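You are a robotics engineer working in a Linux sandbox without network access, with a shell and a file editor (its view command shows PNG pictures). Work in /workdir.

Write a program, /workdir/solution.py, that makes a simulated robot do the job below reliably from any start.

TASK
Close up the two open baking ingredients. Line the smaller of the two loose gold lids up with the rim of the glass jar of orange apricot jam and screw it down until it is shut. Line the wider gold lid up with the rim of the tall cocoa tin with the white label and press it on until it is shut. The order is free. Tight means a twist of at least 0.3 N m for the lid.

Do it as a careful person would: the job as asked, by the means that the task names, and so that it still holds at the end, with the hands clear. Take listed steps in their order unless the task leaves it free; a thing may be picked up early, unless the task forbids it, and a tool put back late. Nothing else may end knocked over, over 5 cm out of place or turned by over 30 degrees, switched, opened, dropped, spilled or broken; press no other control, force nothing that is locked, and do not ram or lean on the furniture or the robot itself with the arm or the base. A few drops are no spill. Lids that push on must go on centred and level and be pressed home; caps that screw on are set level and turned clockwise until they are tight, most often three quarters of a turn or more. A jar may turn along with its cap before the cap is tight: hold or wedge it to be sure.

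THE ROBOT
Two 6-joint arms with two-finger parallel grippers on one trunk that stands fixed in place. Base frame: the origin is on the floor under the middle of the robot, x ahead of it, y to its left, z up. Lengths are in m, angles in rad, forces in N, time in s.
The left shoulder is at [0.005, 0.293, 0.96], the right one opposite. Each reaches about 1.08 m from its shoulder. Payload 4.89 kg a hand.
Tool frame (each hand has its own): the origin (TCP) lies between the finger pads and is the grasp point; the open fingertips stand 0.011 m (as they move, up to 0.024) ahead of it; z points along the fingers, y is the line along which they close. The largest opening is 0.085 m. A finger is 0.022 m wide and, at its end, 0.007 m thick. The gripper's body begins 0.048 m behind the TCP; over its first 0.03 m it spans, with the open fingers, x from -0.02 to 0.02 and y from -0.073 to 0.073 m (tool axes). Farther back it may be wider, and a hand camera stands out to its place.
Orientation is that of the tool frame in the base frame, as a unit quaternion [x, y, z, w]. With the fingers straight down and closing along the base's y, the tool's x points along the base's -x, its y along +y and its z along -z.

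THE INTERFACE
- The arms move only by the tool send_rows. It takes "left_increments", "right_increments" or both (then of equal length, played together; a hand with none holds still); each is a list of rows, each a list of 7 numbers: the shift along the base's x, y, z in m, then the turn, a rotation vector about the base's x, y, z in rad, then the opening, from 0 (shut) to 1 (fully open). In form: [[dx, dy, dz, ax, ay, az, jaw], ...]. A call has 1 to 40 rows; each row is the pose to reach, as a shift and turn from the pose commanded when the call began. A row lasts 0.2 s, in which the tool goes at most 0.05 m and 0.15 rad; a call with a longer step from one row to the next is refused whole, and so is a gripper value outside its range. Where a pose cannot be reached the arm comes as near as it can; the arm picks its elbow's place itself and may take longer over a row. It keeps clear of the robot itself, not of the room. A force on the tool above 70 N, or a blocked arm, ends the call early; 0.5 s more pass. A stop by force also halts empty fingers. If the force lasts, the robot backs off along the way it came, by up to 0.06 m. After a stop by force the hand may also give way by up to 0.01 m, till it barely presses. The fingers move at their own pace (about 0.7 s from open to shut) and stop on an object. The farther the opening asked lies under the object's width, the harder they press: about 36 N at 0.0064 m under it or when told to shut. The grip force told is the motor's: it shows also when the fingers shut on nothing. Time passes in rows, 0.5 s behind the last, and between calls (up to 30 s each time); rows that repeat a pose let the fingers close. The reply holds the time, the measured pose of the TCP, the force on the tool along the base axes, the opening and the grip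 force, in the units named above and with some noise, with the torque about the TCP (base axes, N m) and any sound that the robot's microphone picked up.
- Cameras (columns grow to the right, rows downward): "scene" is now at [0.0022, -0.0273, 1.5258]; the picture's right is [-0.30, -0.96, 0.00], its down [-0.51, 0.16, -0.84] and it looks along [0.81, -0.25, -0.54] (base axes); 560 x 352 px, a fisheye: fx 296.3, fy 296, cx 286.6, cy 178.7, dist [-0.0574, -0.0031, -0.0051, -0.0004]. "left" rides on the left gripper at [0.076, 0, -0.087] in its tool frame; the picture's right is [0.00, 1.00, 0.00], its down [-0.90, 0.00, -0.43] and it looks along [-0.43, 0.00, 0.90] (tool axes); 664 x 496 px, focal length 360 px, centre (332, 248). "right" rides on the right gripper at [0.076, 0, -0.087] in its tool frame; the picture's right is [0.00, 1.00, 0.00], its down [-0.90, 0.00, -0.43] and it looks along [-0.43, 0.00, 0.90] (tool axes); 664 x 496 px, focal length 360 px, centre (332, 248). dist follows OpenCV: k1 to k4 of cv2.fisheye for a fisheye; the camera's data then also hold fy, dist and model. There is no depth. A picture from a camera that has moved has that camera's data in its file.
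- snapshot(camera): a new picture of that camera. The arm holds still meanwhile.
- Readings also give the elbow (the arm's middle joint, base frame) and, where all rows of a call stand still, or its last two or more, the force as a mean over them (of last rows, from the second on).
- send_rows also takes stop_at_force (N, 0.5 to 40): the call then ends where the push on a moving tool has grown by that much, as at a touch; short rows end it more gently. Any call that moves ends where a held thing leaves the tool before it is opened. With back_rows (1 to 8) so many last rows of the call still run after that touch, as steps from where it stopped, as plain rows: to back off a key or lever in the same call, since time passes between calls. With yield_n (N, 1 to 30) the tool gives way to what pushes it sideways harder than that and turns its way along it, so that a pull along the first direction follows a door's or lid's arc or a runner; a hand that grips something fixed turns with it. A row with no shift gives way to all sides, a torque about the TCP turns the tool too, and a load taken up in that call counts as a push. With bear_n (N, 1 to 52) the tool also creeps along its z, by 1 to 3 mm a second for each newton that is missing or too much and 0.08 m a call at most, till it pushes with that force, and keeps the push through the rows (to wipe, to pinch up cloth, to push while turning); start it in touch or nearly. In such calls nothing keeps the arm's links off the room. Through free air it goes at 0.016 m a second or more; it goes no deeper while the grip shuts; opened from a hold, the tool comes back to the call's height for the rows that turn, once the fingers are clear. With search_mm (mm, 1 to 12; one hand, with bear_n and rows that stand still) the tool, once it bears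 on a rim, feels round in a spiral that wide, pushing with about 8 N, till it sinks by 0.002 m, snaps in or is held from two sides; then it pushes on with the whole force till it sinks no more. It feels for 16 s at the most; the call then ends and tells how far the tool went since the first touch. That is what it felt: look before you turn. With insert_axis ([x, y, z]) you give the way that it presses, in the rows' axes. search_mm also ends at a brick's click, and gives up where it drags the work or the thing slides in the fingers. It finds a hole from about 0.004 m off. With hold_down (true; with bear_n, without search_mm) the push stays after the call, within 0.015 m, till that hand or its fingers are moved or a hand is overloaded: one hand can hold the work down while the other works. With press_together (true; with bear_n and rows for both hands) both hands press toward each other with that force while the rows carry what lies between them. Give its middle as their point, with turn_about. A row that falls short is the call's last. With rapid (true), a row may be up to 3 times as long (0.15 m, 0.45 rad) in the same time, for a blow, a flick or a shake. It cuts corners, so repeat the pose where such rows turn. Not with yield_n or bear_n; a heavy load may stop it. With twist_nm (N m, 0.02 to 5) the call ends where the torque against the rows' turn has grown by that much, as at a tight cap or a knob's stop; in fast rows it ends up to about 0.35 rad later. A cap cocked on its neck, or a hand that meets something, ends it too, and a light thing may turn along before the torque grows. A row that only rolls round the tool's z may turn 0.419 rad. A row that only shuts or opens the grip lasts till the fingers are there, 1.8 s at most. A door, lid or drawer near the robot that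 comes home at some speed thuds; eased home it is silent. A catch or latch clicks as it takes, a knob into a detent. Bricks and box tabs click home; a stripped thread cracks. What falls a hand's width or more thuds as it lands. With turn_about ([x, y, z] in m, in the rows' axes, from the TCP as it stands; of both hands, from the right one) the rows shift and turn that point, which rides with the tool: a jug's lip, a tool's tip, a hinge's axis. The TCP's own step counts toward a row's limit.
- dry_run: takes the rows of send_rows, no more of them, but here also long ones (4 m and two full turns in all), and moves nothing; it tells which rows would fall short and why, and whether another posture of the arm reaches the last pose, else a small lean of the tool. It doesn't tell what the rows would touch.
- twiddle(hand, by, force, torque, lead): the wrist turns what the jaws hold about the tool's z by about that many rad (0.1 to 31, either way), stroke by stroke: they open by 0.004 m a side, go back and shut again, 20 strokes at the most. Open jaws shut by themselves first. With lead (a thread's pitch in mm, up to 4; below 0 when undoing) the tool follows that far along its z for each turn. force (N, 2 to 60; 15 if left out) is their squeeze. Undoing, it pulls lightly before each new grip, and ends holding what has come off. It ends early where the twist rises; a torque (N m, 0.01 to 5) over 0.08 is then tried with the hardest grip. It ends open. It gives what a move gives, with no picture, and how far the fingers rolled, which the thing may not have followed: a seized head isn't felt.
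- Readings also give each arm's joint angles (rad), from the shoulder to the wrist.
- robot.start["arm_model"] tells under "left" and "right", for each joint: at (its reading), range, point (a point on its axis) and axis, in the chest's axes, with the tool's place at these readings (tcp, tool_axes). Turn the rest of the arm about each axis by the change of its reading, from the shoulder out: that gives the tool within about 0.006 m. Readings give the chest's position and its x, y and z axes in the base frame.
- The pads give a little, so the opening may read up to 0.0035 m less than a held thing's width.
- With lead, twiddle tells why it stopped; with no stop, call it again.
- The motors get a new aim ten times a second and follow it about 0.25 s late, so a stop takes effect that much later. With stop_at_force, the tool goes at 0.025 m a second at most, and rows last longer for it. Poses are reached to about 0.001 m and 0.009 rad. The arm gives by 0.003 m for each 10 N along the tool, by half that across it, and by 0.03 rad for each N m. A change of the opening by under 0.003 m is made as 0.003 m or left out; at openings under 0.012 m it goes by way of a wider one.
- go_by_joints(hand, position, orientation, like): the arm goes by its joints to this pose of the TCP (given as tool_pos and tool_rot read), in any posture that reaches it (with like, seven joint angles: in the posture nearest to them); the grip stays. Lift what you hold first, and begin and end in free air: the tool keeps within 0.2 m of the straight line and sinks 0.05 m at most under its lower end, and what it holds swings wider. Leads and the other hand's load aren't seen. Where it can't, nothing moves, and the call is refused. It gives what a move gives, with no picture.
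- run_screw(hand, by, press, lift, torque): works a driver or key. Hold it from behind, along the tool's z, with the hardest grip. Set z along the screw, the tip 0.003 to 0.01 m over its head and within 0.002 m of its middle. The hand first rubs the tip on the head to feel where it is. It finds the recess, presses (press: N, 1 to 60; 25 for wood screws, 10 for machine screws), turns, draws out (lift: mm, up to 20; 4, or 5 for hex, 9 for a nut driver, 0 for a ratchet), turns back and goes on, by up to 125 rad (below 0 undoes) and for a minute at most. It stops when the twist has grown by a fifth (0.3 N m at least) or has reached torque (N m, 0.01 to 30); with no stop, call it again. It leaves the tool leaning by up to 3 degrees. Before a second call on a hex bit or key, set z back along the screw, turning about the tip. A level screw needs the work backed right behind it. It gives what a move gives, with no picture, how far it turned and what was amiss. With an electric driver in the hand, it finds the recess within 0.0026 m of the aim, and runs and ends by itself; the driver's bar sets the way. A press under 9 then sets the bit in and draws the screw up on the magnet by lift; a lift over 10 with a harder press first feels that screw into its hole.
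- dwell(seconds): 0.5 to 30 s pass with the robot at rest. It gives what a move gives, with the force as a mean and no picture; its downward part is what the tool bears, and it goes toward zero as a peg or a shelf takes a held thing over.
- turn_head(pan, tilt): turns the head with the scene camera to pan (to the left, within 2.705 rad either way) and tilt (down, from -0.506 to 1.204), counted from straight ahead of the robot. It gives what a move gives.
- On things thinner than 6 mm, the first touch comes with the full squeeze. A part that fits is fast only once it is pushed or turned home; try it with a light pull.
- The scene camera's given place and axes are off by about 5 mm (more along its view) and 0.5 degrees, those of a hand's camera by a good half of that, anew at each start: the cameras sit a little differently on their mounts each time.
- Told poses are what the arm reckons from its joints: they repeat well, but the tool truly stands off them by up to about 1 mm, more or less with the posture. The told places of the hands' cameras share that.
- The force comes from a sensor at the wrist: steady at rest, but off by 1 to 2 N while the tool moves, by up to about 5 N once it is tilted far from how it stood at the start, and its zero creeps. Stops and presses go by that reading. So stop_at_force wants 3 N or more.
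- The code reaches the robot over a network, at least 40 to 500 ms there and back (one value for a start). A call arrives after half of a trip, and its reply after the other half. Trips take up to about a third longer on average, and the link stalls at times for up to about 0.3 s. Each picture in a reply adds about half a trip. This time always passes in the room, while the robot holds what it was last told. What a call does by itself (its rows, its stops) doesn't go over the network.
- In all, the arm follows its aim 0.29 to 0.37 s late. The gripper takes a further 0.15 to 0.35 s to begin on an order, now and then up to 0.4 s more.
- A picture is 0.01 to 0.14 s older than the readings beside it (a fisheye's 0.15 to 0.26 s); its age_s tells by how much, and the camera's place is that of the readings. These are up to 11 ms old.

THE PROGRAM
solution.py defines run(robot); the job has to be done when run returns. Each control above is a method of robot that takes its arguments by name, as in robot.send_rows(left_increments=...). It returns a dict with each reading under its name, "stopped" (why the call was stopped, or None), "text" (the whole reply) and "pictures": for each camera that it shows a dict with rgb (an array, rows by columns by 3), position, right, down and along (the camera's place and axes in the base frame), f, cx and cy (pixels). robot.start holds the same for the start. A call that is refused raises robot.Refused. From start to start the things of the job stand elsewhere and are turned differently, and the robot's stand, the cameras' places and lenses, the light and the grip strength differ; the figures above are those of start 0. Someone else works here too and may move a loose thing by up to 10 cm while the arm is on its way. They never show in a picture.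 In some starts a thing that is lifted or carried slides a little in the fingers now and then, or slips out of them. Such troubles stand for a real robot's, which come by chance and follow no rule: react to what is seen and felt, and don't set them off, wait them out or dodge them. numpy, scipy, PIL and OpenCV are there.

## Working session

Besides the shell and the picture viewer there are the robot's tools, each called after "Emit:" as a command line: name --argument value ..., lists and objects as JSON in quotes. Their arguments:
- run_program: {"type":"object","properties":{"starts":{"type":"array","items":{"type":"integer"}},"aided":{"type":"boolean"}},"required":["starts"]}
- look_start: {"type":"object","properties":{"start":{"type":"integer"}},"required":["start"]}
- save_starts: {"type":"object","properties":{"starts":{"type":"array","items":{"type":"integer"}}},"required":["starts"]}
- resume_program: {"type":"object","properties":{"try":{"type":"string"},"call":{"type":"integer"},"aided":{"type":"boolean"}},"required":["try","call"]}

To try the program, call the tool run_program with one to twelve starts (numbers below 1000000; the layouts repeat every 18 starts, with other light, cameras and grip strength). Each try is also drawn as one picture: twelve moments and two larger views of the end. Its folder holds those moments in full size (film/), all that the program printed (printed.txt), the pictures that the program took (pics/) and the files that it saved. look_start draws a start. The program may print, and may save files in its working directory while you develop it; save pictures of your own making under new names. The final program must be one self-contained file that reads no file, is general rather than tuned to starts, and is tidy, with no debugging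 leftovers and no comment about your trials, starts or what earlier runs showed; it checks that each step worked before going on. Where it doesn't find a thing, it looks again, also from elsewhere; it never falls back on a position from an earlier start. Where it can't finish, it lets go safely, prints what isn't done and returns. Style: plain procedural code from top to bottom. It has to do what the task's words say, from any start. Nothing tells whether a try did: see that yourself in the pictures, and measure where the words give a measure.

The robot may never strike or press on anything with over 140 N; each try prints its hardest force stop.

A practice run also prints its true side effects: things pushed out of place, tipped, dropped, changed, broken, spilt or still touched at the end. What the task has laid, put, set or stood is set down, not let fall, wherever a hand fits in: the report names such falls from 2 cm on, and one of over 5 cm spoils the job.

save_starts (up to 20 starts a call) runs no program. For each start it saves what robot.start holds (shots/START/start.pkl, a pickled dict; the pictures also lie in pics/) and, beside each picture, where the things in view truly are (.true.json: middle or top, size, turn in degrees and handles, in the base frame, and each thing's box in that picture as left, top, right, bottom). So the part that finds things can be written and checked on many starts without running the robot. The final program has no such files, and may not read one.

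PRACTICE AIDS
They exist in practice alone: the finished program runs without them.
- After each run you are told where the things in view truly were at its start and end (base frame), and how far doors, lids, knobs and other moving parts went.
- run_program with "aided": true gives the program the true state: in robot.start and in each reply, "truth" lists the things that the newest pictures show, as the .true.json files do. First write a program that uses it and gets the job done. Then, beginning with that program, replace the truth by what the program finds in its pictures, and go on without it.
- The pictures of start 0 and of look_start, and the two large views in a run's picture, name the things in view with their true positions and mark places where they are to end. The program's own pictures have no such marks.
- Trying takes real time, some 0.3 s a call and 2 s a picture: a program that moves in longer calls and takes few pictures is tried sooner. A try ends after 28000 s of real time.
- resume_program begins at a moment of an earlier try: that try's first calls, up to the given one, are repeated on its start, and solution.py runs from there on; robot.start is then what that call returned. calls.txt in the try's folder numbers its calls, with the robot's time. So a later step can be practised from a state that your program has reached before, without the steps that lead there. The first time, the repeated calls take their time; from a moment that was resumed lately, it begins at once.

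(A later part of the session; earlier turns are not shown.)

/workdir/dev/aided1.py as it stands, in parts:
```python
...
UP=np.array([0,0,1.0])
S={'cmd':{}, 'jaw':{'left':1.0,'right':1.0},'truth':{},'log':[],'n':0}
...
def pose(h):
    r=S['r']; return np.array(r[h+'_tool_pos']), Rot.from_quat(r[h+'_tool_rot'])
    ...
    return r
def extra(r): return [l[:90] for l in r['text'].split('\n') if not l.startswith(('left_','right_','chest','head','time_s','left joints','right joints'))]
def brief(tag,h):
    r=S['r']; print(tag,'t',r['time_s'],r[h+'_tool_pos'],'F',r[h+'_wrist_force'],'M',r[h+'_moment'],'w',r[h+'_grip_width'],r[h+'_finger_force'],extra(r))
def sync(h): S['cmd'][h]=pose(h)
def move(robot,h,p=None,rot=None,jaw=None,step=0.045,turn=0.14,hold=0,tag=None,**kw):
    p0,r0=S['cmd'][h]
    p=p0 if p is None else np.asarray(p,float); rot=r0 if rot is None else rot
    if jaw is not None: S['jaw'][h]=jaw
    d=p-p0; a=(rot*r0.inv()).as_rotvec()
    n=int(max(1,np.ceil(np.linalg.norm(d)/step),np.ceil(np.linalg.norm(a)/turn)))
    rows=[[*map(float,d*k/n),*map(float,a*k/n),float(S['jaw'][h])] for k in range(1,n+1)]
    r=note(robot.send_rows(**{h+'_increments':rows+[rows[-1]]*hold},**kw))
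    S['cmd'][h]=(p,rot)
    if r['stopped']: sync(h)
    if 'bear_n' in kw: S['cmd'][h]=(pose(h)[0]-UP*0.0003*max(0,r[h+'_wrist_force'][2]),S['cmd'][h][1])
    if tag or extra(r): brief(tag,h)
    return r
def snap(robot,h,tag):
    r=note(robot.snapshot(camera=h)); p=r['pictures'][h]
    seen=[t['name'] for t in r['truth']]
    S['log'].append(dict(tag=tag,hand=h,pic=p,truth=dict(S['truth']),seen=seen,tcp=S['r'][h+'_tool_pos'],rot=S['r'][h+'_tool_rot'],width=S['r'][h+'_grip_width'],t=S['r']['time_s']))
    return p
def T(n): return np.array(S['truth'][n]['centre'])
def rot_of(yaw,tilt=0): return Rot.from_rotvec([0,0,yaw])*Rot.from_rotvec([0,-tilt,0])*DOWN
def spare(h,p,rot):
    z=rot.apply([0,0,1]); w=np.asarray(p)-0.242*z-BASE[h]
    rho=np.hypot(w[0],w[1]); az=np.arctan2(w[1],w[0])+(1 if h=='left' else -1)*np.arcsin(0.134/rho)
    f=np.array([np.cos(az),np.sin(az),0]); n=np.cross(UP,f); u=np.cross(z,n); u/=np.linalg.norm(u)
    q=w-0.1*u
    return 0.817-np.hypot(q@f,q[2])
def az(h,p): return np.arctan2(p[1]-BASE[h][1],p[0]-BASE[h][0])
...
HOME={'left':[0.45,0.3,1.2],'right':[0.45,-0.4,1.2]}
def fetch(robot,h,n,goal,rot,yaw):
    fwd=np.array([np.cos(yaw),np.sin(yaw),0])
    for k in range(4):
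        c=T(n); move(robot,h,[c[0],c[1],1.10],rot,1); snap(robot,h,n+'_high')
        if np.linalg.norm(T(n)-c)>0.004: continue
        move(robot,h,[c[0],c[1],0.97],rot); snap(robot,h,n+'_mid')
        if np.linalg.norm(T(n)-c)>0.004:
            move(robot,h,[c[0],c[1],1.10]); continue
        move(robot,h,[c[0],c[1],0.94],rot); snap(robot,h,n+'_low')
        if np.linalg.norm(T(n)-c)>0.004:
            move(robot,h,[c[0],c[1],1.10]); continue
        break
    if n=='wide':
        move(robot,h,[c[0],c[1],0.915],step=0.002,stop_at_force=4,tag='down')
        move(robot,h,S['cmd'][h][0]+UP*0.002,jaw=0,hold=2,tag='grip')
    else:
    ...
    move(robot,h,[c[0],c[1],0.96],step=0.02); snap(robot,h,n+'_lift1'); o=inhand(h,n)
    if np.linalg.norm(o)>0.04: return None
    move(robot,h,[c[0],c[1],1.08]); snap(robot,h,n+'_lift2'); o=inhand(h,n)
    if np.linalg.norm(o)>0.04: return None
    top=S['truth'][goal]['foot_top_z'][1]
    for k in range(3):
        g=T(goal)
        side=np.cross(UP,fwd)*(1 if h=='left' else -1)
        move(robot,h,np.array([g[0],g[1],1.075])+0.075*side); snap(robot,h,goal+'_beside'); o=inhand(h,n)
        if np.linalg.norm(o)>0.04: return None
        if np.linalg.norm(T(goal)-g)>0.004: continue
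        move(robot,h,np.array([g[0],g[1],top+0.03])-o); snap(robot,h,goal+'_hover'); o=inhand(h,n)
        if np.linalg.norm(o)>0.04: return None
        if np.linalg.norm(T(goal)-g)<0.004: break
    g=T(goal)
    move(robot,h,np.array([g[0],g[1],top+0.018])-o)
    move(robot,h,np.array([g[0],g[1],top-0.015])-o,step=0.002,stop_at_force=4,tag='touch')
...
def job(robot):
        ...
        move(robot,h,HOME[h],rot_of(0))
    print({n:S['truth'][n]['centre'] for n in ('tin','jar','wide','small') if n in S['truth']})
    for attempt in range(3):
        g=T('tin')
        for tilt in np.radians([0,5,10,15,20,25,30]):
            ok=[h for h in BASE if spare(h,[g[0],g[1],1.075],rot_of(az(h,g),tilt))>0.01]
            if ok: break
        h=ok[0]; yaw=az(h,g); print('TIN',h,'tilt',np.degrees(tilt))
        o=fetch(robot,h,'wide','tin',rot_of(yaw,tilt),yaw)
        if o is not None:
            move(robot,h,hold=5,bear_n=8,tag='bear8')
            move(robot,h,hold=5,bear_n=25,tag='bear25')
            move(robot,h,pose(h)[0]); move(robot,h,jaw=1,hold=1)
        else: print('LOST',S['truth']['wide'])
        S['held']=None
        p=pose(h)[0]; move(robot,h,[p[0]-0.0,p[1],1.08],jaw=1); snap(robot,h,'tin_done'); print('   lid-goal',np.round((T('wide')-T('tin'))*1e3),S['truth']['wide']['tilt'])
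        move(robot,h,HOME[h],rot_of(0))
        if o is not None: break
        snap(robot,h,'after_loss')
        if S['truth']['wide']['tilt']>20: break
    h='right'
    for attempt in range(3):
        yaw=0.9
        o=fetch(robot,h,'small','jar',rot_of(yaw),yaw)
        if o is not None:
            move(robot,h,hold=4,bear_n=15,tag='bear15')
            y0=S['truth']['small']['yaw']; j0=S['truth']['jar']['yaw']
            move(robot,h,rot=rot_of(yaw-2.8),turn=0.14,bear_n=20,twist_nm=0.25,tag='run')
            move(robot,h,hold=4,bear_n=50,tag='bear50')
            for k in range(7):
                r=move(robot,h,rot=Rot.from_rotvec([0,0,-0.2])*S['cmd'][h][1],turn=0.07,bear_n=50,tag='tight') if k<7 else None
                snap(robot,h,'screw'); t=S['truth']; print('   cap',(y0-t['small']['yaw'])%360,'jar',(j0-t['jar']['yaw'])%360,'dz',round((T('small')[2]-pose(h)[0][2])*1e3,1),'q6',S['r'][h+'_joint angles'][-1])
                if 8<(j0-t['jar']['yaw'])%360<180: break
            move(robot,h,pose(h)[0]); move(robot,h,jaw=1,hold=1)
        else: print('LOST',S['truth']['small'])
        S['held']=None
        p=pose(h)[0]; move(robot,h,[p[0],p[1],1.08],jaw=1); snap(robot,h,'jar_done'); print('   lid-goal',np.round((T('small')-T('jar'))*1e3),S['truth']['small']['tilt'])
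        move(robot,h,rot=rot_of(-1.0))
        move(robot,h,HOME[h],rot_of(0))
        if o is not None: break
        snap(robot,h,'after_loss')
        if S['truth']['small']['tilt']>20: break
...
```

```bash
cd /workdir; python3 - <<'E'
s=open('dev/aided1.py').read()
s=s.replace("""    if 'bear_n' in kw: S['cmd'][h]=(pose(h)[0]-UP*0.0003*max(0,r[h+'_wrist_force'][2]),S['cmd'][h][1])
""","""    if 'bear_n' in kw: S['cmd'][h]=(pose(h)[0],S['cmd'][h][1])
""")
s=s.replace("def fetch(robot,h,n,goal,rot,yaw):\n","""HULL=np.array([[x,y,z] for x in(-0.011,0.011) for y in(-0.05,0.05) for z in(0.012,-0.015)]+[[x,y,z] for x in(-0.02,0.02) for y in(-0.075,-0.04,0.04,0.075) for z in(-0.025,-0.08)]+[[0.042*np.cos(a),0.042*np.sin(a),z] for a in np.arange(12)*np.pi/6 for z in(-0.07,-0.12)]+[[x,y,z] for x in(-0.058,0.06,0.08,0.108) for y in(-0.02,0.02) for z in(-0.07,-0.11)])
def clear(p,rot,skip):
    q=p+rot.apply(HULL); c=1
    for n in('tin','jar','wide','small'):
        if n==skip: continue
        t=S['truth'][n]; m=q[:,2]<t['foot_top_z'][1]+0.015
        if m.any(): c=min(c,(np.hypot(*(q[m,:2]-t['centre'][:2]).T)-t['size'][0]/2).min())
    return c
def unload(robot,h):
    sync(h); move(robot,h,pose(h)[0]+UP*0.0005*max(0,S['r'][h+'_wrist_force'][2])); sync(h)
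def st(robot,h,y0):
    snap(robot,h,'screw'); t=S['truth']; print('   rel',(t['jar']['yaw']-t['small']['yaw']-y0+360)%360,t['small']['foot_top_z'],'jar',t['jar']['yaw'],'q6',S['r'][h+'_joint angles'][-1])
def fetch(robot,h,n,goal,tilt,yaw):
""")
s=s.replace("""        c=T(n); move(robot,h,[c[0],c[1],1.10],rot,1); snap(robot,h,n+'_high')
""","""        c=T(n)
        y=max(az(h,c)+np.radians(np.arange(-90,91,10)),key=lambda y:min(0.03,clear(np.array([c[0],c[1],0.92]),rot_of(y,tilt),n))-0.003*abs(y-az(h,c))+10*min(0,spare(h,[c[0],c[1],1.08],rot_of(y,tilt))-0.01))
        rot=rot_of(y,tilt)
        move(robot,h,[c[0],c[1],1.08],rot,1); snap(robot,h,n+'_high')
""")
s=s.replace("move(robot,h,[c[0],c[1],1.10]); continue","move(robot,h,[c[0],c[1],1.08]); continue")
s=s.replace("1.075])+0.075*side); snap","1.075])+0.075*side,rot_of(yaw,tilt)); snap")
s=s.replace("o=fetch(robot,h,'wide','tin',rot_of(yaw,tilt),yaw)","o=fetch(robot,h,'wide','tin',tilt,yaw)")
s=s.replace("""            move(robot,h,hold=5,bear_n=8,tag='bear8')
            move(robot,h,hold=5,bear_n=25,tag='bear25')
            move(robot,h,pose(h)[0]); move(robot,h,jaw=1,hold=1)
""","""            move(robot,h,hold=7,bear_n=8,insert_axis=[0,0,-1],tag='bear8')
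            move(robot,h,hold=5,bear_n=25,insert_axis=[0,0,-1],tag='bear25')
            unload(robot,h); move(robot,h,jaw=1,hold=1)
""")
a=s.index("        o=fetch(robot,h,'small'"); b=s.index("        else: print('LOST',S['truth']['small'])")
s=s[:a]+"""        yaw=az(h,T('jar'))+0.6
        o=fetch(robot,h,'small','jar',0,yaw)
        if o is not None:
            move(robot,h,hold=3,bear_n=20,tag='bear20')
            y0=S['truth']['jar']['yaw']-S['truth']['small']['yaw']; print('y0',y0%360,S['truth']['jar']['yaw'])
            for k in range(4):
                r=move(robot,h,rot=Rot.from_rotvec([0,0,-2.8])*S['cmd'][h][1],turn=0.1,bear_n=20,twist_nm=0.17,tag='run'); st(robot,h,y0)
                unload(robot,h); z=pose(h)[0][2]; move(robot,h,jaw=0.87,hold=1)
                if r['stopped']: break
                c=T('small'); sync(h)
                move(robot,h,[c[0],c[1],z],rot_of(yaw)); move(robot,h,jaw=0,hold=1); move(robot,h,hold=3,bear_n=20)
            c=T('small'); sync(h)
            move(robot,h,[c[0],c[1],1.045],rot_of(yaw-0.4)); move(robot,h,jaw=0.02/0.085,hold=1)
            move(robot,h,[c[0],c[1],1.015],step=0.003,stop_at_force=4,tag='touch')
            move(robot,h,hold=6,bear_n=52,tag='bear52')
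            for k in range(4):
                move(robot,h,rot=Rot.from_rotvec([0,0,-0.15])*S['cmd'][h][1],turn=0.04,bear_n=52,tag='tight')
            unload(robot,h); move(robot,h,pose(h)[0]+UP*0.02); st(robot,h,y0)
"""+s[b:]
s=s.replace("        move(robot,h,rot=rot_of(-1.0))\n","")
s=s.replace("""def brief(tag,h):
    r=S['r']; print(tag,'t',r['time_s'],r[h+'_tool_pos'],'F',r[h+'_wrist_force'],'M',r[h+'_moment'],""","""def brief(tag,h):
    r=S['r']; print(tag,'t',r['time_s'],'z',r[h+'_tool_pos'][2],'F',r[h+'_wrist_force'],'Mz',r[h+'_moment'][2],""")
s=s.replace("return [l[:90] for l","return [l.replace('stopped in ','').replace('the force on the tool changed by as much as was asked','FORCE').split('; the comm')[0][:110] for l")
open('dev/aided2.py','w').write(s)
E
cp dev/aided2.py solution.py
```

```text
(no output)
```

Emit:
run_program --starts '[1,2,3,5,6,7,8,9,10,11,12,13]' --aided true

```text
start 1: the program ran to its end; ended at 127 s after 91 calls; force stops 0; side effects: none; picture: runs/011_start1/film.png
truly, at the start (base frame, m): apricot jam jar middle [0.598, -0.276, 0.951], turned -135.0 degrees; cocoa tin middle [0.563, -0.157, 0.963], turned 131.0 degrees; lid middle [0.63, 0.13, 0.909], turned -90.0 degrees; lid middle [0.62, -0.04, 0.907], turned -90.0 degrees
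truly, at the end (base frame, m): apricot jam jar middle [0.598, -0.277, 0.951], turned -139.0 degrees; cocoa tin middle [0.563, -0.157, 0.963], turned 131.0 degrees; lid middle [0.598, -0.277, 1.0], turned 40.0 degrees; lid middle [0.563, -0.157, 1.021], turned -112.0 degrees
truly, parts that move: top drawer slides from 0 (shut) to 475 (open) mm: 0 at the start, 0 to 0 on the way, 0 at the end; second drawer slides from 0 (shut) to 475 (open) mm: 0 at the start, 0 to 0 on the way, 0 at the end; left middle cupboard door turns from 0 (shut) to 108 (open) degrees: 0 at the start, 0 to 0 on the way, 0 at the end

start 2: the program ran to its end; ended at 140 s after 91 calls; force stops 0; side effects: none; picture: runs/011_start2/film.png
truly, at the start (base frame, m): apricot jam jar middle [0.641, -0.208, 0.951], turned -17.0 degrees; cocoa tin middle [0.73, -0.03, 0.963], turned -90.0 degrees; lid middle [0.63, 0.08, 0.909], turned -90.0 degrees; lid middle [0.62, -0.09, 0.907], turned -90.0 degrees; side plate middle [0.858, 0.229, 0.916], turned -70.0 degrees; side plate middle [0.858, 0.23, 0.91], turned -90.0 degrees
truly, at the end (base frame, m): apricot jam jar middle [0.641, -0.207, 0.951], turned -19.0 degrees; cocoa tin middle [0.73, -0.03, 0.963], turned -90.0 degrees; lid middle [0.641, -0.207, 1.0], turned -1.0 degrees
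truly, parts that move: top drawer slides from 0 (shut) to 475 (open) mm: 0 at the start, 0 to 0 on the way, 0 at the end; second drawer slides from 0 (shut) to 475 (open) mm: 0 at the start, 0 to 0 on the way, 0 at the end; left middle cupboard door turns from 0 (shut) to 108 (open) degrees: 0 at the start, 0 to 0 on the way, 0 at the end

start 3: the program ran to its end; ended at 141 s after 91 calls; force stops 0; side effects: none; picture: runs/011_start3/film.png
truly, at the start (base frame, m): apricot jam jar middle [0.776, -0.223, 0.951], turned -69.0 degrees; cocoa tin middle [0.78, 0.02, 0.963], turned -90.0 degrees; lid middle [0.68, 0.13, 0.909], turned -90.0 degrees; lid middle [0.67, -0.04, 0.907], turned -90.0 degrees
truly, at the end (base frame, m): apricot jam jar middle [0.776, -0.222, 0.951], turned -71.0 degrees; cocoa tin middle [0.78, 0.02, 0.963], turned -90.0 degrees; lid middle [0.776, -0.222, 1.0], turned -15.0 degrees
truly, parts that move: top drawer slides from 0 (shut) to 475 (open) mm: 0 at the start, 0 to 0 on the way, 0 at the end; second drawer slides from 0 (shut) to 475 (open) mm: 0 at the start, 0 to 0 on the way, 0 at the end; left middle cupboard door turns from 0 (shut) to 108 (open) degrees: 0 at the start, 0 to 0 on the way, 0 at the end

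start 5: the program ran to its end; ended at 126 s after 83 calls; force stops 0; side effects: none; picture: runs/011_start5/film.png
truly, at the start (base frame, m): apricot jam jar middle [0.77, -0.224, 0.951], turned 151.0 degrees; cocoa tin middle [0.78, -0.03, 0.963], turned -90.0 degrees; lid middle [0.67, -0.09, 0.907], turned -90.0 degrees; lid middle [0.68, 0.08, 0.909], turned -90.0 degrees
truly, at the end (base frame, m): apricot jam jar middle [0.772, -0.225, 0.951], turned 143.0 degrees; cocoa tin middle [0.78, -0.03, 0.963], turned -90.0 degrees; lid middle [0.772, -0.225, 1.0], turned 23.0 degrees; lid middle [0.663, 0.08, 0.909], turned -177.0 degrees
truly, parts that move: top drawer slides from 0 (shut) to 475 (open) mm: 0 at the start, 0 to 0 on the way, 0 at the end; second drawer slides from 0 (shut) to 475 (open) mm: 0 at the start, 0 to 0 on the way, 0 at the end; left middle cupboard door turns from 0 (shut) to 108 (open) degrees: 0 at the start, 0 to 0 on the way, 0 at the end

start 6: the program ran to its end; ended at 130 s after 91 calls; force stops 0; side effects: none; picture: runs/011_start6/film.png
truly, at the start (base frame, m): apricot jam jar middle [0.787, -0.227, 0.951], turned 155.0 degrees; cocoa tin middle [0.78, -0.03, 0.963], turned -90.0 degrees; lid middle [0.68, 0.08, 0.909], turned -90.0 degrees; lid middle [0.67, -0.09, 0.907], turned -90.0 degrees
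truly, at the end (base frame, m): apricot jam jar middle [0.787, -0.227, 0.951], turned 153.0 degrees; cocoa tin middle [0.78, -0.03, 0.963], turned -90.0 degrees; lid middle [0.787, -0.227, 1.0], turned 24.0 degrees
truly, parts that move: top drawer slides from 0 (shut) to 475 (open) mm: 0 at the start, 0 to 0 on the way, 0 at the end; second drawer slides from 0 (shut) to 475 (open) mm: 0 at the start, 0 to 0 on the way, 0 at the end; left middle cupboard door turns from 0 (shut) to 108 (open) degrees: 0 at the start, 0 to 0 on the way, 0 at the end

start 7: the program ran to its end; ended at 159 s after 91 calls; force stops 0; side effects: none; picture: runs/011_start7/film.png
truly, at the start (base frame, m): apricot jam jar middle [0.631, -0.337, 0.951], turned 178.0 degrees; cocoa tin middle [0.83, -0.03, 0.963], turned -90.0 degrees; lid middle [0.72, -0.09, 0.907], turned -90.0 degrees
truly, at the end (base frame, m): apricot jam jar middle [0.63, -0.337, 0.951], turned 179.0 degrees; cocoa tin middle [0.83, -0.03, 0.963], turned -90.0 degrees; lid middle [0.63, -0.337, 1.0], turned 69.0 degrees
truly, parts that move: top drawer slides from 0 (shut) to 475 (open) mm: 0 at the start, 0 to 0 on the way, 0 at the end; second drawer slides from 0 (shut) to 475 (open) mm: 0 at the start, 0 to 0 on the way, 0 at the end; left middle cupboard door turns from 0 (shut) to 108 (open) degrees: 0 at the start, 0 to 0 on the way, 0 at the end

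start 8: the program ran to its end; ended at 112 s after 84 calls; force stops 0; side effects: none; picture: runs/011_start8/film.png
truly, at the start (base frame, m): apricot jam jar middle [0.665, -0.203, 0.951], turned -22.0 degrees; cocoa tin middle [0.73, 0.02, 0.963], turned -90.0 degrees; lid middle [0.63, 0.13, 0.909], turned -90.0 degrees; lid middle [0.62, -0.04, 0.907], turned -90.0 degrees; side plate middle [0.858, 0.279, 0.916], turned -70.0 degrees; side plate middle [0.858, 0.28, 0.91], turned -90.0 degrees
truly, at the end (base frame, m): apricot jam jar middle [0.666, -0.202, 0.951], turned -23.0 degrees; cocoa tin middle [0.73, 0.02, 0.963], turned -90.0 degrees; lid middle [0.666, -0.202, 1.002], turned -61.0 degrees; lid middle [0.73, 0.02, 1.02], turned -94.0 degrees
truly, parts that move: top drawer slides from 0 (shut) to 475 (open) mm: 0 at the start, 0 to 0 on the way, 0 at the end; second drawer slides from 0 (shut) to 475 (open) mm: 0 at the start, 0 to 0 on the way, 0 at the end; left middle cupboard door turns from 0 (shut) to 108 (open) degrees: 0 at the start, 0 to 0 on the way, 0 at the end

start 9: the program ran to its end; ended at 149 s after 91 calls; force stops 0; side effects: none; picture: runs/011_start9/film.png
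truly, at the start (base frame, m): apricot jam jar middle [0.702, -0.208, 0.951], turned 104.0 degrees; cocoa tin middle [0.78, -0.03, 0.963], turned -90.0 degrees; lid middle [0.68, 0.08, 0.909], turned -90.0 degrees; lid middle [0.67, -0.09, 0.907], turned -90.0 degrees
truly, at the end (base frame, m): apricot jam jar middle [0.702, -0.209, 0.951], turned 102.0 degrees; cocoa tin middle [0.78, -0.031, 0.963], turned -90.0 degrees; lid middle [0.702, -0.209, 1.0], turned 5.0 degrees
truly, parts that move: top drawer slides from 0 (shut) to 475 (open) mm: 0 at the start, 0 to 0 on the way, 0 at the end; second drawer slides from 0 (shut) to 475 (open) mm: 0 at the start, 0 to 0 on the way, 0 at the end; left middle cupboard door turns from 0 (shut) to 108 (open) degrees: 0 at the start, 0 to 0 on the way, 0 at the end

start 10: the program ran to its end; ended at 144 s after 101 calls; force stops 0; side effects: cocoa tipped; spilled 21 ml or g; cocoa was pushed out of place; something was spilt; picture: runs/011_start10/film.png
truly, at the start (base frame, m): apricot jam jar middle [0.649, -0.259, 0.951], turned -12.0 degrees; cocoa tin middle [0.837, -0.158, 0.963], turned -113.0 degrees
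truly, at the end (base frame, m): apricot jam jar middle [0.65, -0.26, 0.951], turned -18.0 degrees; cocoa tin middle [0.858, -0.259, 0.938], turned -168.0 degrees; lid middle [0.65, -0.26, 1.001], turned -170.0 degrees
truly, parts that move: top drawer slides from 0 (shut) to 475 (open) mm: 0 at the start, 0 to 0 on the way, 0 at the end; second drawer slides from 0 (shut) to 475 (open) mm: 0 at the start, 0 to 0 on the way, 0 at the end; left middle cupboard door turns from 0 (shut) to 108 (open) degrees: 0 at the start, 0 to 0 on the way, 0 at the end

start 11: the program ran to its end; ended at 136 s after 91 calls; force stops 0; side effects: none; picture: runs/011_start11/film.png
truly, at the start (base frame, m): apricot jam jar middle [0.802, -0.341, 0.951], turned -149.0 degrees; cocoa tin middle [0.78, 0.07, 0.963], turned -90.0 degrees; lid middle [0.68, 0.18, 0.909], turned -90.0 degrees; lid middle [0.67, 0.01, 0.907], turned -90.0 degrees
truly, at the end (base frame, m): apricot jam jar middle [0.803, -0.34, 0.951], turned -148.0 degrees; cocoa tin middle [0.78, 0.07, 0.963], turned -90.0 degrees; lid middle [0.803, -0.34, 1.0], turned 66.0 degrees; lid middle [0.78, 0.07, 1.02], turned -95.0 degrees
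truly, parts that move: top drawer slides from 0 (shut) to 475 (open) mm: 0 at the start, 0 to 0 on the way, 0 at the end; second drawer slides from 0 (shut) to 475 (open) mm: 0 at the start, 0 to 0 on the way, 0 at the end; left middle cupboard door turns from 0 (shut) to 108 (open) degrees: 0 at the start, 0 to 0 on the way, 0 at the end

start 12: the program ran to its end; ended at 216 s after 127 calls; force stops 0; side effects: none; picture: runs/011_start12/film.png
truly, at the start (base frame, m): apricot jam jar middle [0.684, -0.411, 0.951], turned 30.0 degrees; cocoa tin middle [0.759, -0.036, 0.963], turned -103.0 degrees; lid middle [0.67, -0.09, 0.907], turned -90.0 degrees
truly, at the end (base frame, m): apricot jam jar middle [0.683, -0.412, 0.951], turned 30.0 degrees; cocoa tin middle [0.759, -0.036, 0.963], turned -104.0 degrees; lid middle [0.683, -0.412, 1.0], turned 59.0 degrees
truly, parts that move: top drawer slides from 0 (shut) to 475 (open) mm: 0 at the start, 0 to 0 on the way, 0 at the end; second drawer slides from 0 (shut) to 475 (open) mm: 0 at the start, 0 to 0 on the way, 0 at the end; left middle cupboard door turns from 0 (shut) to 108 (open) degrees: 0 at the start, 0 to 0 on the way, 0 at the end

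start 13: the program ran to its end; ended at 137 s after 91 calls; force stops 0; side effects: none; picture: runs/011_start13/film.png
truly, at the start (base frame, m): apricot jam jar middle [0.663, -0.336, 0.951], turned 153.0 degrees; cocoa tin middle [0.733, 0.233, 0.963], turned -80.0 degrees
truly, at the end (base frame, m): apricot jam jar middle [0.665, -0.336, 0.951], turned 140.0 degrees; cocoa tin middle [0.733, 0.233, 0.963], turned -81.0 degrees; lid middle [0.665, -0.336, 1.0], turned 10.0 degrees; lid middle [0.733, 0.233, 1.02], turned -158.0 degrees
truly, parts that move: top drawer slides from 0 (shut) to 475 (open) mm: 0 at the start, 0 to 0 on the way, 0 at the end; second drawer slides from 0 (shut) to 475 (open) mm: 0 at the start, 0 to 0 on the way, 0 at the end; left middle cupboard door turns from 0 (shut) to 108 (open) degrees: 0 at the start, 0 to 0 on the way, 0 at the end
```

```bash
cd /workdir; for s in 1 2 3 5 6 7 8 9 10 11 12 13; do f=runs/011_start$s/log.txt; echo "== $s $(grep TIN $f | tr '\n' ' ') grip $(grep -m1 '^grip' $f | awk '{print $(NF-2),$(NF-1)}') snap $(grep -c snap $f) Mz $(grep '^tight' $f | sed 's/.*Mz \([-0-9.]*\) w \([0-9.]*\).*/\1(\2)/' | tr '\n' ' ') $(grep y0 $f) $(grep '  rel' $f | awk '{print $2}' | tr '\n' ' ')"; grep -E 'MOVED|LOST|left the|Trace|heard' $f | grep -v 'heard: snap' | cut -c1-170; done
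```

```text
== 1 TIN left tilt 0.0  grip 0.0816 36.4 snap 0 Mz 0.02(0.0552) -0.02(0.0879) 0.32(0.0879) 0.41(0.0879)  y0 279.0 -135.0 157.0 248.0 262.0 
None t 123.0 z 1.0089 F [-0.1, -2.4, 8.0] Mz 0.02 w 0.0693 7.8 ['row 1 (right hand): the held thing left the tool']
== 2 TIN left tilt 0.0  grip 0.0813 41.3 snap 1 Mz 0.39(0.0195) 0.45(0.0189) 0.47(0.0189) 0.4(0.0182)  y0 79.0 -17.0 160.0 249.0 263.0 
None t 134.7 z 1.0306 F [-0.6, 0.6, 0.0] Mz 0.01 w 0.0205 0.8 ['row 1 (right hand): the held thing left the tool']
== 3 TIN left tilt 0.0  grip 0.082 29.6 snap 1 Mz 0.27(0.0188) 0.46(0.0188) 0.41(0.0188) 0.45(0.0188)  y0 43.0 -69.0 157.0 249.0 261.0 
None t 136.2 z 1.0466 F [0.4, 0.6, 0.1] Mz 0.0 w 0.0164 0.0 ['row 1 (right hand): the held thing left the tool']
== 5 TIN right tilt 0.0  grip 0.0817 42.6 snap 0 Mz 0.35(0.0191) 0.41(0.0187) 0.4(0.0187) 0.35(0.0187)  y0 220.0 151.0 158.0 251.0 260.0 
None t 49.4 z 1.0767 F [0.7, 0.0, 0.5] Mz 0.0 w 0.0194 2.1 ['row 4 (right hand): the held thing left the tool']
LOST {'name': 'lid', 'centre': [0.663, 0.08, 0.909], 'size': [0.086, 0.086, 0.018], 'yaw': -177.0, 'tilt': 180, 'foot_top_z': [0.9, 0.919]}
None t 121.6 z 1.0464 F [0.4, 0.7, -0.4] Mz -0.02 w 0.0202 0.2 ['row 1 (right hand): the held thing left the tool']
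== 6 TIN right tilt 0.0  grip 0.0816 27.2 snap 1 Mz 0.21(0.0189) 0.47(0.0189) 0.47(0.0192) 0.46(0.0192)  y0 224.0 155.0 161.0 251.0 265.0 
None t 125.9 z 1.0475 F [0.3, 1.0, -0.7] Mz 0.01 w 0.0205 0.6 ['row 1 (right hand): the held thing left the tool']
== 7 TIN right tilt 10.0  grip 0.0848 29.4 snap 1 Mz 0.15(0.0189) 0.38(0.0189) 0.22(0.0211) 0.24(0.0221)  y0 212.0 178.0 160.0 251.0 258.0 
None t 152.5 z 1.0309 F [0.2, -0.7, 0.0] Mz 0.0 w 0.0195 0.0 ['row 1 (right hand): the held thing left the tool']
== 8 TIN left tilt 0.0  grip 0.0815 33.6 snap 1 Mz 0.06(0.0187) 0.06(0.0187) 0.05(0.0187) 0.07(0.0187)  y0 2.0 -22.0 1.0 36.0 
None t 107.2 z 1.0514 F [0.6, 0.2, 0.1] Mz -0.02 w 0.0176 0.1 ['row 1 (right hand): the held thing left the tool']
== 9 TIN right tilt 0.0  grip 0.0851 30.0 snap 1 Mz -0.01(0.0217) 0.38(0.0253) 0.29(0.0253) 0.24(0.0239)  y0 201.0 104.0 159.0 250.0 256.0 
None t 144.3 z 1.0463 F [-0.4, -0.4, -1.1] Mz 0.0 w 0.0207 0.0 ['row 1 (right hand): the held thing left the tool']
== 10 TIN right tilt 0.0 TIN right tilt 0.0  grip 0.0 12.8 snap 0 Mz 0.07(0.088) 0.07(0.088) 0.08(0.088) 0.07(0.088)  y0 58.0 -13.0 62.0 94.0 
   MOVED wide [0.73, 0.13, 0.909] -> [0.733, 0.127, 0.909] tilt 0 yaw -90.0 -89.0 t 44.8
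None t 46.4 z 0.9593 F [-0.3, -0.6, -0.2] Mz -0.02 w 0.0 17.6 ['row 3 (right hand): the held thing left the tool']
LOST {'name': 'lid', 'centre': [0.734, 0.129, 0.909], 'size': [0.086, 0.086, 0.018], 'yaw': -89.0, 'tilt': 0, 'foot_top_z': [0.9, 0.918]}
   MOVED tin [0.837, -0.158, 0.963] -> [0.858, -0.259, 0.939] tilt 90 yaw -113.0 -168.0 t 69.1
None t 139.4 z 1.0062 F [-0.2, -0.4, 4.5] Mz -0.03 w 0.084 0.3 ['row 1 (right hand): the held thing left the tool']
== 11 TIN left tilt 0.0  grip 0.0821 41.8 snap 1 Mz 0.19(0.0236) 0.36(0.0196) -0.01(0.0229) 0.25(0.0236)  y0 249.0 -149.0 159.0 251.0 257.0 
None t 131.9 z 1.0443 F [-0.4, 0.4, -0.4] Mz 0.0 w 0.0196 0.0 ['row 1 (right hand): the held thing left the tool']
== 12 TIN right tilt 0.0 TIN right tilt 0.0 TIN right tilt 0.0  grip 0.0821 42.8 snap 1 Mz 0.11(0.0189) 0.37(0.0192) 0.3(0.0192) 0.24(0.0192)  y0 73.0 30.0 158.0 251.0 258.0 
None t 59.8 z 1.0753 F [-0.1, -0.6, -0.3] Mz -0.01 w 0.0433 1.5 ['row 2 (right hand): the held thing left the tool']
LOST {'name': 'lid', 'centre': [0.646, 0.149, 0.944], 'size': [0.086, 0.086, 0.018], 'yaw': -66.0, 'tilt': 65, 'foot_top_z': [0.893, 0.994]}
   MOVED wide [0.646, 0.149, 0.944] -> [0.661, 0.187, 0.909] tilt 0 yaw -66.0 175.0 t 62.2
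None t 82.4 z 0.9592 F [-0.4, 0.0, -0.4] Mz -0.03 w 0.0 34.6 ['row 2 (right hand): the held thing left the tool']
LOST {'name': 'lid', 'centre': [0.663, 0.186, 0.909], 'size': [0.086, 0.086, 0.018], 'yaw': 175.0, 'tilt': 0, 'foot_top_z': [0.9, 0.918]}
None t 208.7 z 1.0306 F [-0.3, -0.4, 2.2] Mz -0.03 w 0.0207 0.4 ['row 1 (right hand): the held thing left the tool']
== 13 TIN left tilt 0.0  grip 0.082 42.3 snap 1 Mz 0.29(0.0187) 0.36(0.0184) 0.37(0.0187) 0.34(0.0187)  y0 231.0 153.0 157.0 252.0 259.0 
None t 131.6 z 1.0306 F [-0.5, 0.7, 1.0] Mz -0.01 w 0.0204 0.1 ['row 1 (right hand): the held thing left the tool']
```

```bash
cd /workdir; for s in 5 12; do echo == $s; sed -n '2,10p' runs/011_start$s/log.txt | cut -c1-140; done; echo == 10;  sed -n '2,36p' runs/011_start10/log.txt | cut -c1-140; echo == 1; sed -n '9,14p' runs/011_start1/log.txt | cut -c1-140; echo == 8;  grep -A6 'inhand small' runs/011_start8/log.txt | tail -9 | cut -c1-140
```

```text
== 5
TIN right tilt 0.0
down t 42.1 z 0.9228 F [1.1, 0.8, 0.0] Mz 0.02 w 0.0853 0.0 ['row 12 (right hand): FORCE']
grip t 44.2 z 0.9265 F [0.8, 0.2, 3.4] Mz 0.0 w 0.0817 42.6 []
   inhand wide [  0.3  -0.7 -17.5] tilt 0 w 0.0817 42.6 t 44.2
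   inhand wide [  0.7  -0.8 -17.3] tilt 0 w 0.0817 42.6 t 45.6
   inhand wide [  0.3  -0.2 -18. ] tilt 0 w 0.0806 39.3 t 47.2
None t 49.4 z 1.0767 F [0.7, 0.0, 0.5] Mz 0.0 w 0.0194 2.1 ['row 4 (right hand): the held thing left the tool']
   inhand wide [-118.6  132.3 -167.7] tilt 180 w 0.0194 2.1 t 49.4
LOST {'name': 'lid', 'centre': [0.663, 0.08, 0.909], 'size': [0.086, 0.086, 0.018], 'yaw': -177.0, 'tilt': 180, 'foot_top_z': [0.9, 0.919]}
== 12
TIN right tilt 0.0
down t 48.2 z 0.9252 F [0.0, -0.2, 0.8] Mz 0.0 w 0.0851 0.2 ['row 11 (right hand): FORCE']
grip t 50.5 z 0.9277 F [0.4, -0.9, 1.8] Mz -0.01 w 0.0821 42.8 []
   inhand wide [  0.5  -1.4 -18.7] tilt 0 w 0.0821 42.8 t 50.5
   inhand wide [ -0.2  -0.5 -18.6] tilt 0 w 0.0821 42.3 t 52.3
   inhand wide [ -0.4  -0.5 -19. ] tilt 0 w 0.081 40.3 t 54.4
   inhand wide [ -1.  -1. -19.] tilt 0 w 0.081 40.2 t 57.8
None t 59.8 z 1.0753 F [-0.1, -0.6, -0.3] Mz -0.01 w 0.0433 1.5 ['row 2 (right hand): the held thing left the tool']
   inhand wide [-113.   183.2 -131.3] tilt 65 w 0.0433 1.5 t 59.8
== 10
TIN right tilt 0.0
None t 36.1 z 1.0856 F [-0.2, -0.4, 0.5] Mz 0.0 w 0.0853 0.0 ['right hand out of reach, approached as far as the arm can: row 14 (row 14: jo
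down t 42.7 z 0.928 F [0.0, -0.5, 1.1] Mz -0.01 w 0.0853 0.0 ['row 12 (right hand): FORCE']
   MOVED wide [0.73, 0.13, 0.909] -> [0.733, 0.127, 0.909] tilt 0 yaw -90.0 -89.0 t 44.8
grip t 44.8 z 0.9408 F [-3.6, 1.1, 19.5] Mz -0.04 w 0.0 12.8 []
   inhand wide [ 17.1  19.9 -31.8] tilt 0 w 0.0 12.8 t 44.8
None t 46.4 z 0.9593 F [-0.3, -0.6, -0.2] Mz -0.02 w 0.0 17.6 ['row 3 (right hand): the held thing left the tool']
   inhand wide [  4.3  -0.8 -50.3] tilt 0 w 0.0 17.6 t 46.4
LOST {'name': 'lid', 'centre': [0.734, 0.129, 0.909], 'size': [0.086, 0.086, 0.018], 'yaw': -89.0, 'tilt': 0, 'foot_top_z': [0.9, 0.918]}
None t 48.1 z 1.0322 F [-0.8, -0.3, 0.1] Mz -0.02 w 0.0853 0.1 ['right hand out of reach, approached as far as the arm can: row 2 (row 2: jo
   lid-goal [-103.  287.  -54.] 0
TIN right tilt 0.0
down t 61.4 z 0.9102 F [-0.8, -0.9, 4.1] Mz 0.0 w 0.0853 0.0 ['row 3 (right hand): FORCE']
grip t 62.8 z 0.9109 F [-0.4, -0.2, 0.2] Mz -0.01 w 0.0848 20.2 []
   inhand wide [ 0.8  0.9 -1.9] tilt 0 w 0.0848 20.2 t 62.8
   inhand wide [ 1.2  0.8 -1.8] tilt 0 w 0.0848 20.0 t 64.5
None t 66.1 z 1.0298 F [-0.5, -0.7, -0.2] Mz -0.02 w 0.0848 19.7 ['right hand out of reach, approached as far as the arm can: row 2 (row 2: 
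   inhand wide [ 0.9  0.5 -1.8] tilt 0 w 0.0848 19.7 t 66.1
   MOVED tin [0.837, -0.158, 0.963] -> [0.858, -0.259, 0.939] tilt 90 yaw -113.0 -168.0 t 69.1
   inhand wide [ 1.1 -0.1 -1.5] tilt 0 w 0.0848 19.8 t 69.1
   inhand wide [ 1.3 -0.4 -1.6] tilt 0 w 0.0848 19.8 t 70.9
   inhand wide [ 1.   0.  -1.4] tilt 0 w 0.0848 20.3 t 72.4
touch t 76.0 z 0.9867 F [-0.2, 0.2, 1.4] Mz 0.0 w 0.0848 20.1 ['row 7 (right hand): FORCE']
   inhand wide [ 0.9  0.3 -1.7] tilt 0 w 0.0848 20.1 t 76.0
   lid-goal [ 0.  0. 47.]
bear8 t 78.7 z 0.9866 F [-1.0, -0.3, 7.3] Mz 0.03 w 0.0848 20.3 []
bear25 t 80.8 z 0.9864 F [-2.9, -0.7, 24.6] Mz 0.02 w 0.0848 21.0 []
   lid-goal [-1.  0. 47.] 0
grip t 99.3 z 0.9184 F [-1.0, -0.2, 2.9] Mz -0.04 w 0.0613 22.4 []
   inhand small [  0.1  -0.4 -10.4] tilt 0 w 0.0613 22.4 t 99.3
   inhand small [ 0.3 -0.6 -9.9] tilt 0 w 0.0613 22.8 t 101.0
   inhand small [ -0.3   0.  -10.3] tilt 0 w 0.0613 22.9 t 102.8
   inhand small [  0.   -0.3 -11.1] tilt 1 w 0.0613 22.3 t 106.0
   inhand small [ -0.2  -0.1 -10.1] tilt 1 w 0.0613 22.2 t 107.6
touch t 112.6 z 1.0132 F [-0.8, 0.5, 0.0] Mz -0.01 w 0.0613 22.2 ['row 10 (right hand): FORCE']
== 1
   inhand wide [ -0.1  -0.2 -19.1] tilt 1 w 0.0816 36.8 t 44.2
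touch t 47.3 z 1.0541 F [0.6, -0.3, 0.9] Mz 0.01 w 0.0816 36.0 ['row 8 (left hand): FORCE']
   inhand wide [  0.6   0.3 -19.1] tilt 0 w 0.0816 36.0 t 47.3
   lid-goal [ 1.  1. 72.]
bear8 t 49.7 z 1.0538 F [0.7, 0.4, 8.5] Mz -0.01 w 0.0816 36.1 []
bear25 t 51.6 z 1.0533 F [0.2, 2.0, 23.9] Mz -0.04 w 0.0816 36.7 []
== 8
   inhand small [ 0.2 -0.3  8.4] tilt 2 w 0.0596 30.5 t 81.2
touch t 84.9 z 1.0011 F [0.8, -0.6, 0.1] Mz 0.0 w 0.0596 31.5 ['row 8 (right hand): FORCE']
   inhand small [-0.1 -0.2  8.9] tilt 2 w 0.0596 31.5 t 84.9
   lid-goal [ 0.  0. 59.]
bear20 t 86.7 z 1.0006 F [0.1, -1.1, 19.3] Mz -0.08 w 0.0596 31.6 []
y0 2.0 -22.0
run t 87.8 z 1.0008 F [-0.9, 0.1, 1.0] Mz -0.05 w 0.0596 31.4 ['row 3 (right hand): the torque grew by the amount asked']
   rel 1.0 [1.0, 1.018] jar -23.0 q6 -0.77
touch t 96.0 z 1.033 F [0.3, 0.2, 1.4] Mz 0.01 w 0.02 0.1 ['row 7 (right hand): FORCE']
```

```bash
cd /workdir; for s in 1 2 3 5 6 7 8 9 10 11 12 13; do echo "$s $(grep 'inhand small' runs/011_start$s/log.txt | sed 's/.*\[\(.*\)\] tilt \([0-9]*\) w \([0-9.]*\).*/[\1]\2/' | tr -s ' ' | tr '\n' ' ')"; done;  for s in 7 8 9 11 12; do echo "$s $(grep 'inhand wide' runs/011_start$s/log.txt | sed 's/.*\[\(.*\)\] tilt \([0-9]*\) w \([0-9.]*\).*/[\1]\2,\3/' | tr -s ' ' | tr '\n' ' ')"; done; cat > dev/show.py <<'E'
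import sys,pickle,cv2,numpy as np
out,cols,sc=sys.argv[1],int(sys.argv[2]),float(sys.argv[3]); ims=[]
for a in sys.argv[4:]:
    run,tags=a.split(':'); L=pickle.load(open(f'runs/{run}/log.pkl','rb'))
    for t in tags.split(','):
        es=[L[int(t)]] if t.isdigit() else [e for e in L if e['tag']==t]
        for e in es:
            i=cv2.resize(e['pic']['rgb'][:,:,::-1].copy(),None,fx=sc,fy=sc,interpolation=cv2.INTER_AREA)
            cv2.putText(i,f"{run} {e['tag']} {e['hand']}",(4,14),0,0.45,(0,255,0),1); ims.append(i)
while len(ims)%cols: ims.append(np.zeros_like(ims[0]))
cv2.imwrite(out,np.vstack([np.hstack(ims[k:k+cols]) for k in range(0,len(ims),cols)]))
E
python3 dev/show.py m.png 3 0.7 011_start8:small_gripped,small_lift1,small_lift2,jar_beside,jar_hover,jar_touch
```

```text
1 [ 0.3 0.2 -12.3]0 [ 0.3 -0.1 -12. ]0 [ 0.5 0.3 -12.4]0 [ -0.1 0.7 -11.7]0 [ -0.1 0.7 -12. ]0 [ -0.5 0.4 -11.6]0 
2 [ -0.5 -0.3 -13. ]0 [ -0.3 -0.5 -12.5]0 [ -0.2 -0.4 -12.3]0 [ -0.5 -0.2 -12.5]0 [ 0. -0.3 -13.1]0 [ -0.6 -0.8 -12.4]0 
3 [ -0.3 -0.9 -12.4]1 [ -0.3 -1. -11.8]1 [ -0.2 -1. -11.9]1 [ 0.1 -0.7 -11.8]1 [ 0.1 -1.5 -12. ]1 [ -0.5 -1. -12.3]1 
5 [ 0.1 -0.9 -12.3]0 [ 0.2 -1.2 -11.6]0 [ 0. -1. -12.1]0 [ -0.1 -1.7 -12.2]1 [ -0.2 -0.4 -12.3]1 [ 0.3 -0.8 -11.8]1 
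6 [ -0.4 0.9 -10.9]1 [ -0.6 0.9 -11.1]1 [ -0.4 0.7 -11. ]1 [ 0.5 0.3 -11.4]1 [ -0.1 1.2 -11.4]1 [ -0.7 1. -11. ]1 
7 [ 0.2 0.3 -12.2]0 [ 0.4 0.5 -11.8]0 [ 0.6 0.7 -12.2]0 [ -0.1 1.2 -12.2]0 [ 0.9 0.2 -12. ]0 [ 0.5 0.6 -11.7]0 
8 [ 0.4 -0.5 -12. ]1 [ 0.5 -0.4 -11.7]1 [ 0.2 -0.4 -11.6]1 [ 0.5 0.6 -2.5]1 [ 0.2 -0.3 8.4]2 [-0.1 -0.2 8.9]2 
9 [ 0.3 -0.4 -11.7]0 [ 0.2 0.1 -11.8]0 [ 0.8 -0.3 -11.2]0 [ 0. -0.1 -11.6]0 [ 1.1 -0.3 -11.5]0 [ 0.5 0.6 -11.3]0 
10 [ 0.1 -0.4 -10.4]0 [ 0.3 -0.6 -9.9]0 [ -0.3 0. -10.3]0 [ 0. -0.3 -11.1]1 [ -0.2 -0.1 -10.1]1 [ 0.1 -0.5 -10.2]0 
11 [ -0.3 0.5 -12.2]0 [-0.2 0.7 -7.3]0 [-0.5 0.4 -7.1]0 [ 0. -1. -8.1]0 [ 0. -0.3 -7.1]0 [ 0.2 -0.1 -7.4]0 
12 [ 1.4 -0.8 -12.3]0 [ 1.2 -0.8 -11.2]0 [ 1.3 -0.9 -12. ]0 [ 1.2 0.6 -7.2]1 [ 1.3 0.8 -7.3]0 [ 1.1 0.7 -7.4]0 
13 [ -0.1 -0.6 -12.4]1 [ -0.1 -0.4 -12.2]1 [ -1.1 0. -11.1]1 [ -0.4 -0.4 -11.9]1 [ -0.6 -0.2 -11.9]1 [ -0.4 -0.5 -11.7]1 
7 [-0.2 0.4 -6.7]0,0.0848 [-0.3 0.5 -5.9]0,0.0848 [-0.4 0.4 -6. ]0,0.0848 [-0.6 -0.2 -5.9]0,0.0848 [-0.7 0.7 -6. ]0,0.0848 [-0.5 -0.5 -6.2]1,0.0848 
8 [ -0.2 -0.5 -19. ]0,0.0815 [ -0.9 -0.8 -18.3]0,0.0815 [ -0.5 -0.8 -18.7]0,0.0815 [ -0.5 -0.3 -18.7]0,0.0815 [ -0.2 -0.5 -19.5]0,0.0815 [ -0.5 -0.1 -19.6]0,0.0815 
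9 [ 0. 0.3 -7.8]0,0.0851 [-0.1 0.1 -7.6]0,0.0851 [ 0.2 0.7 -8.5]0,0.0851 [ 0.4 -0.7 -7.4]0,0.0851 [ 0.1 0.3 -8.1]0,0.0851 [ 0.8 -0.7 -7.7]0,0.0847 
11 [ -0.1 0.1 -18.8]0,0.0821 [ -0.1 0.2 -19.2]0,0.0821 [ -0.7 -0.2 -19.5]0,0.0821 [ -0.6 -0.6 -18.5]1,0.0821 [ -1. 0.1 -18.6]1,0.0821 [ -0.6 -0.2 -18.6]0,0.0821 
12 [ 0.5 -1.4 -18.7]0,0.0821 [ -0.2 -0.5 -18.6]0,0.0821 [ -0.4 -0.5 -19. ]0,0.081 [ -1. -1. -19.]0,0.081 [-113. 183.2 -131.3]65,0.0433 [ 6. 8.5 -32.5]0,0.0 [ 2.2 -1. -50.2]0,0.0 [ 1.8 1.8 -18.6]0,0.0818 [ 1.5 1.4 -18.5]0,0.0818 [ 1.5 1.9 -18.4]0,0.0818 [ 1.7 1.3 -18.5]0,0.0818 [ 2.3 1.3 -18.7]0,0.0818 [ 2.4 0.6 -18.9]3,0.0818 
```

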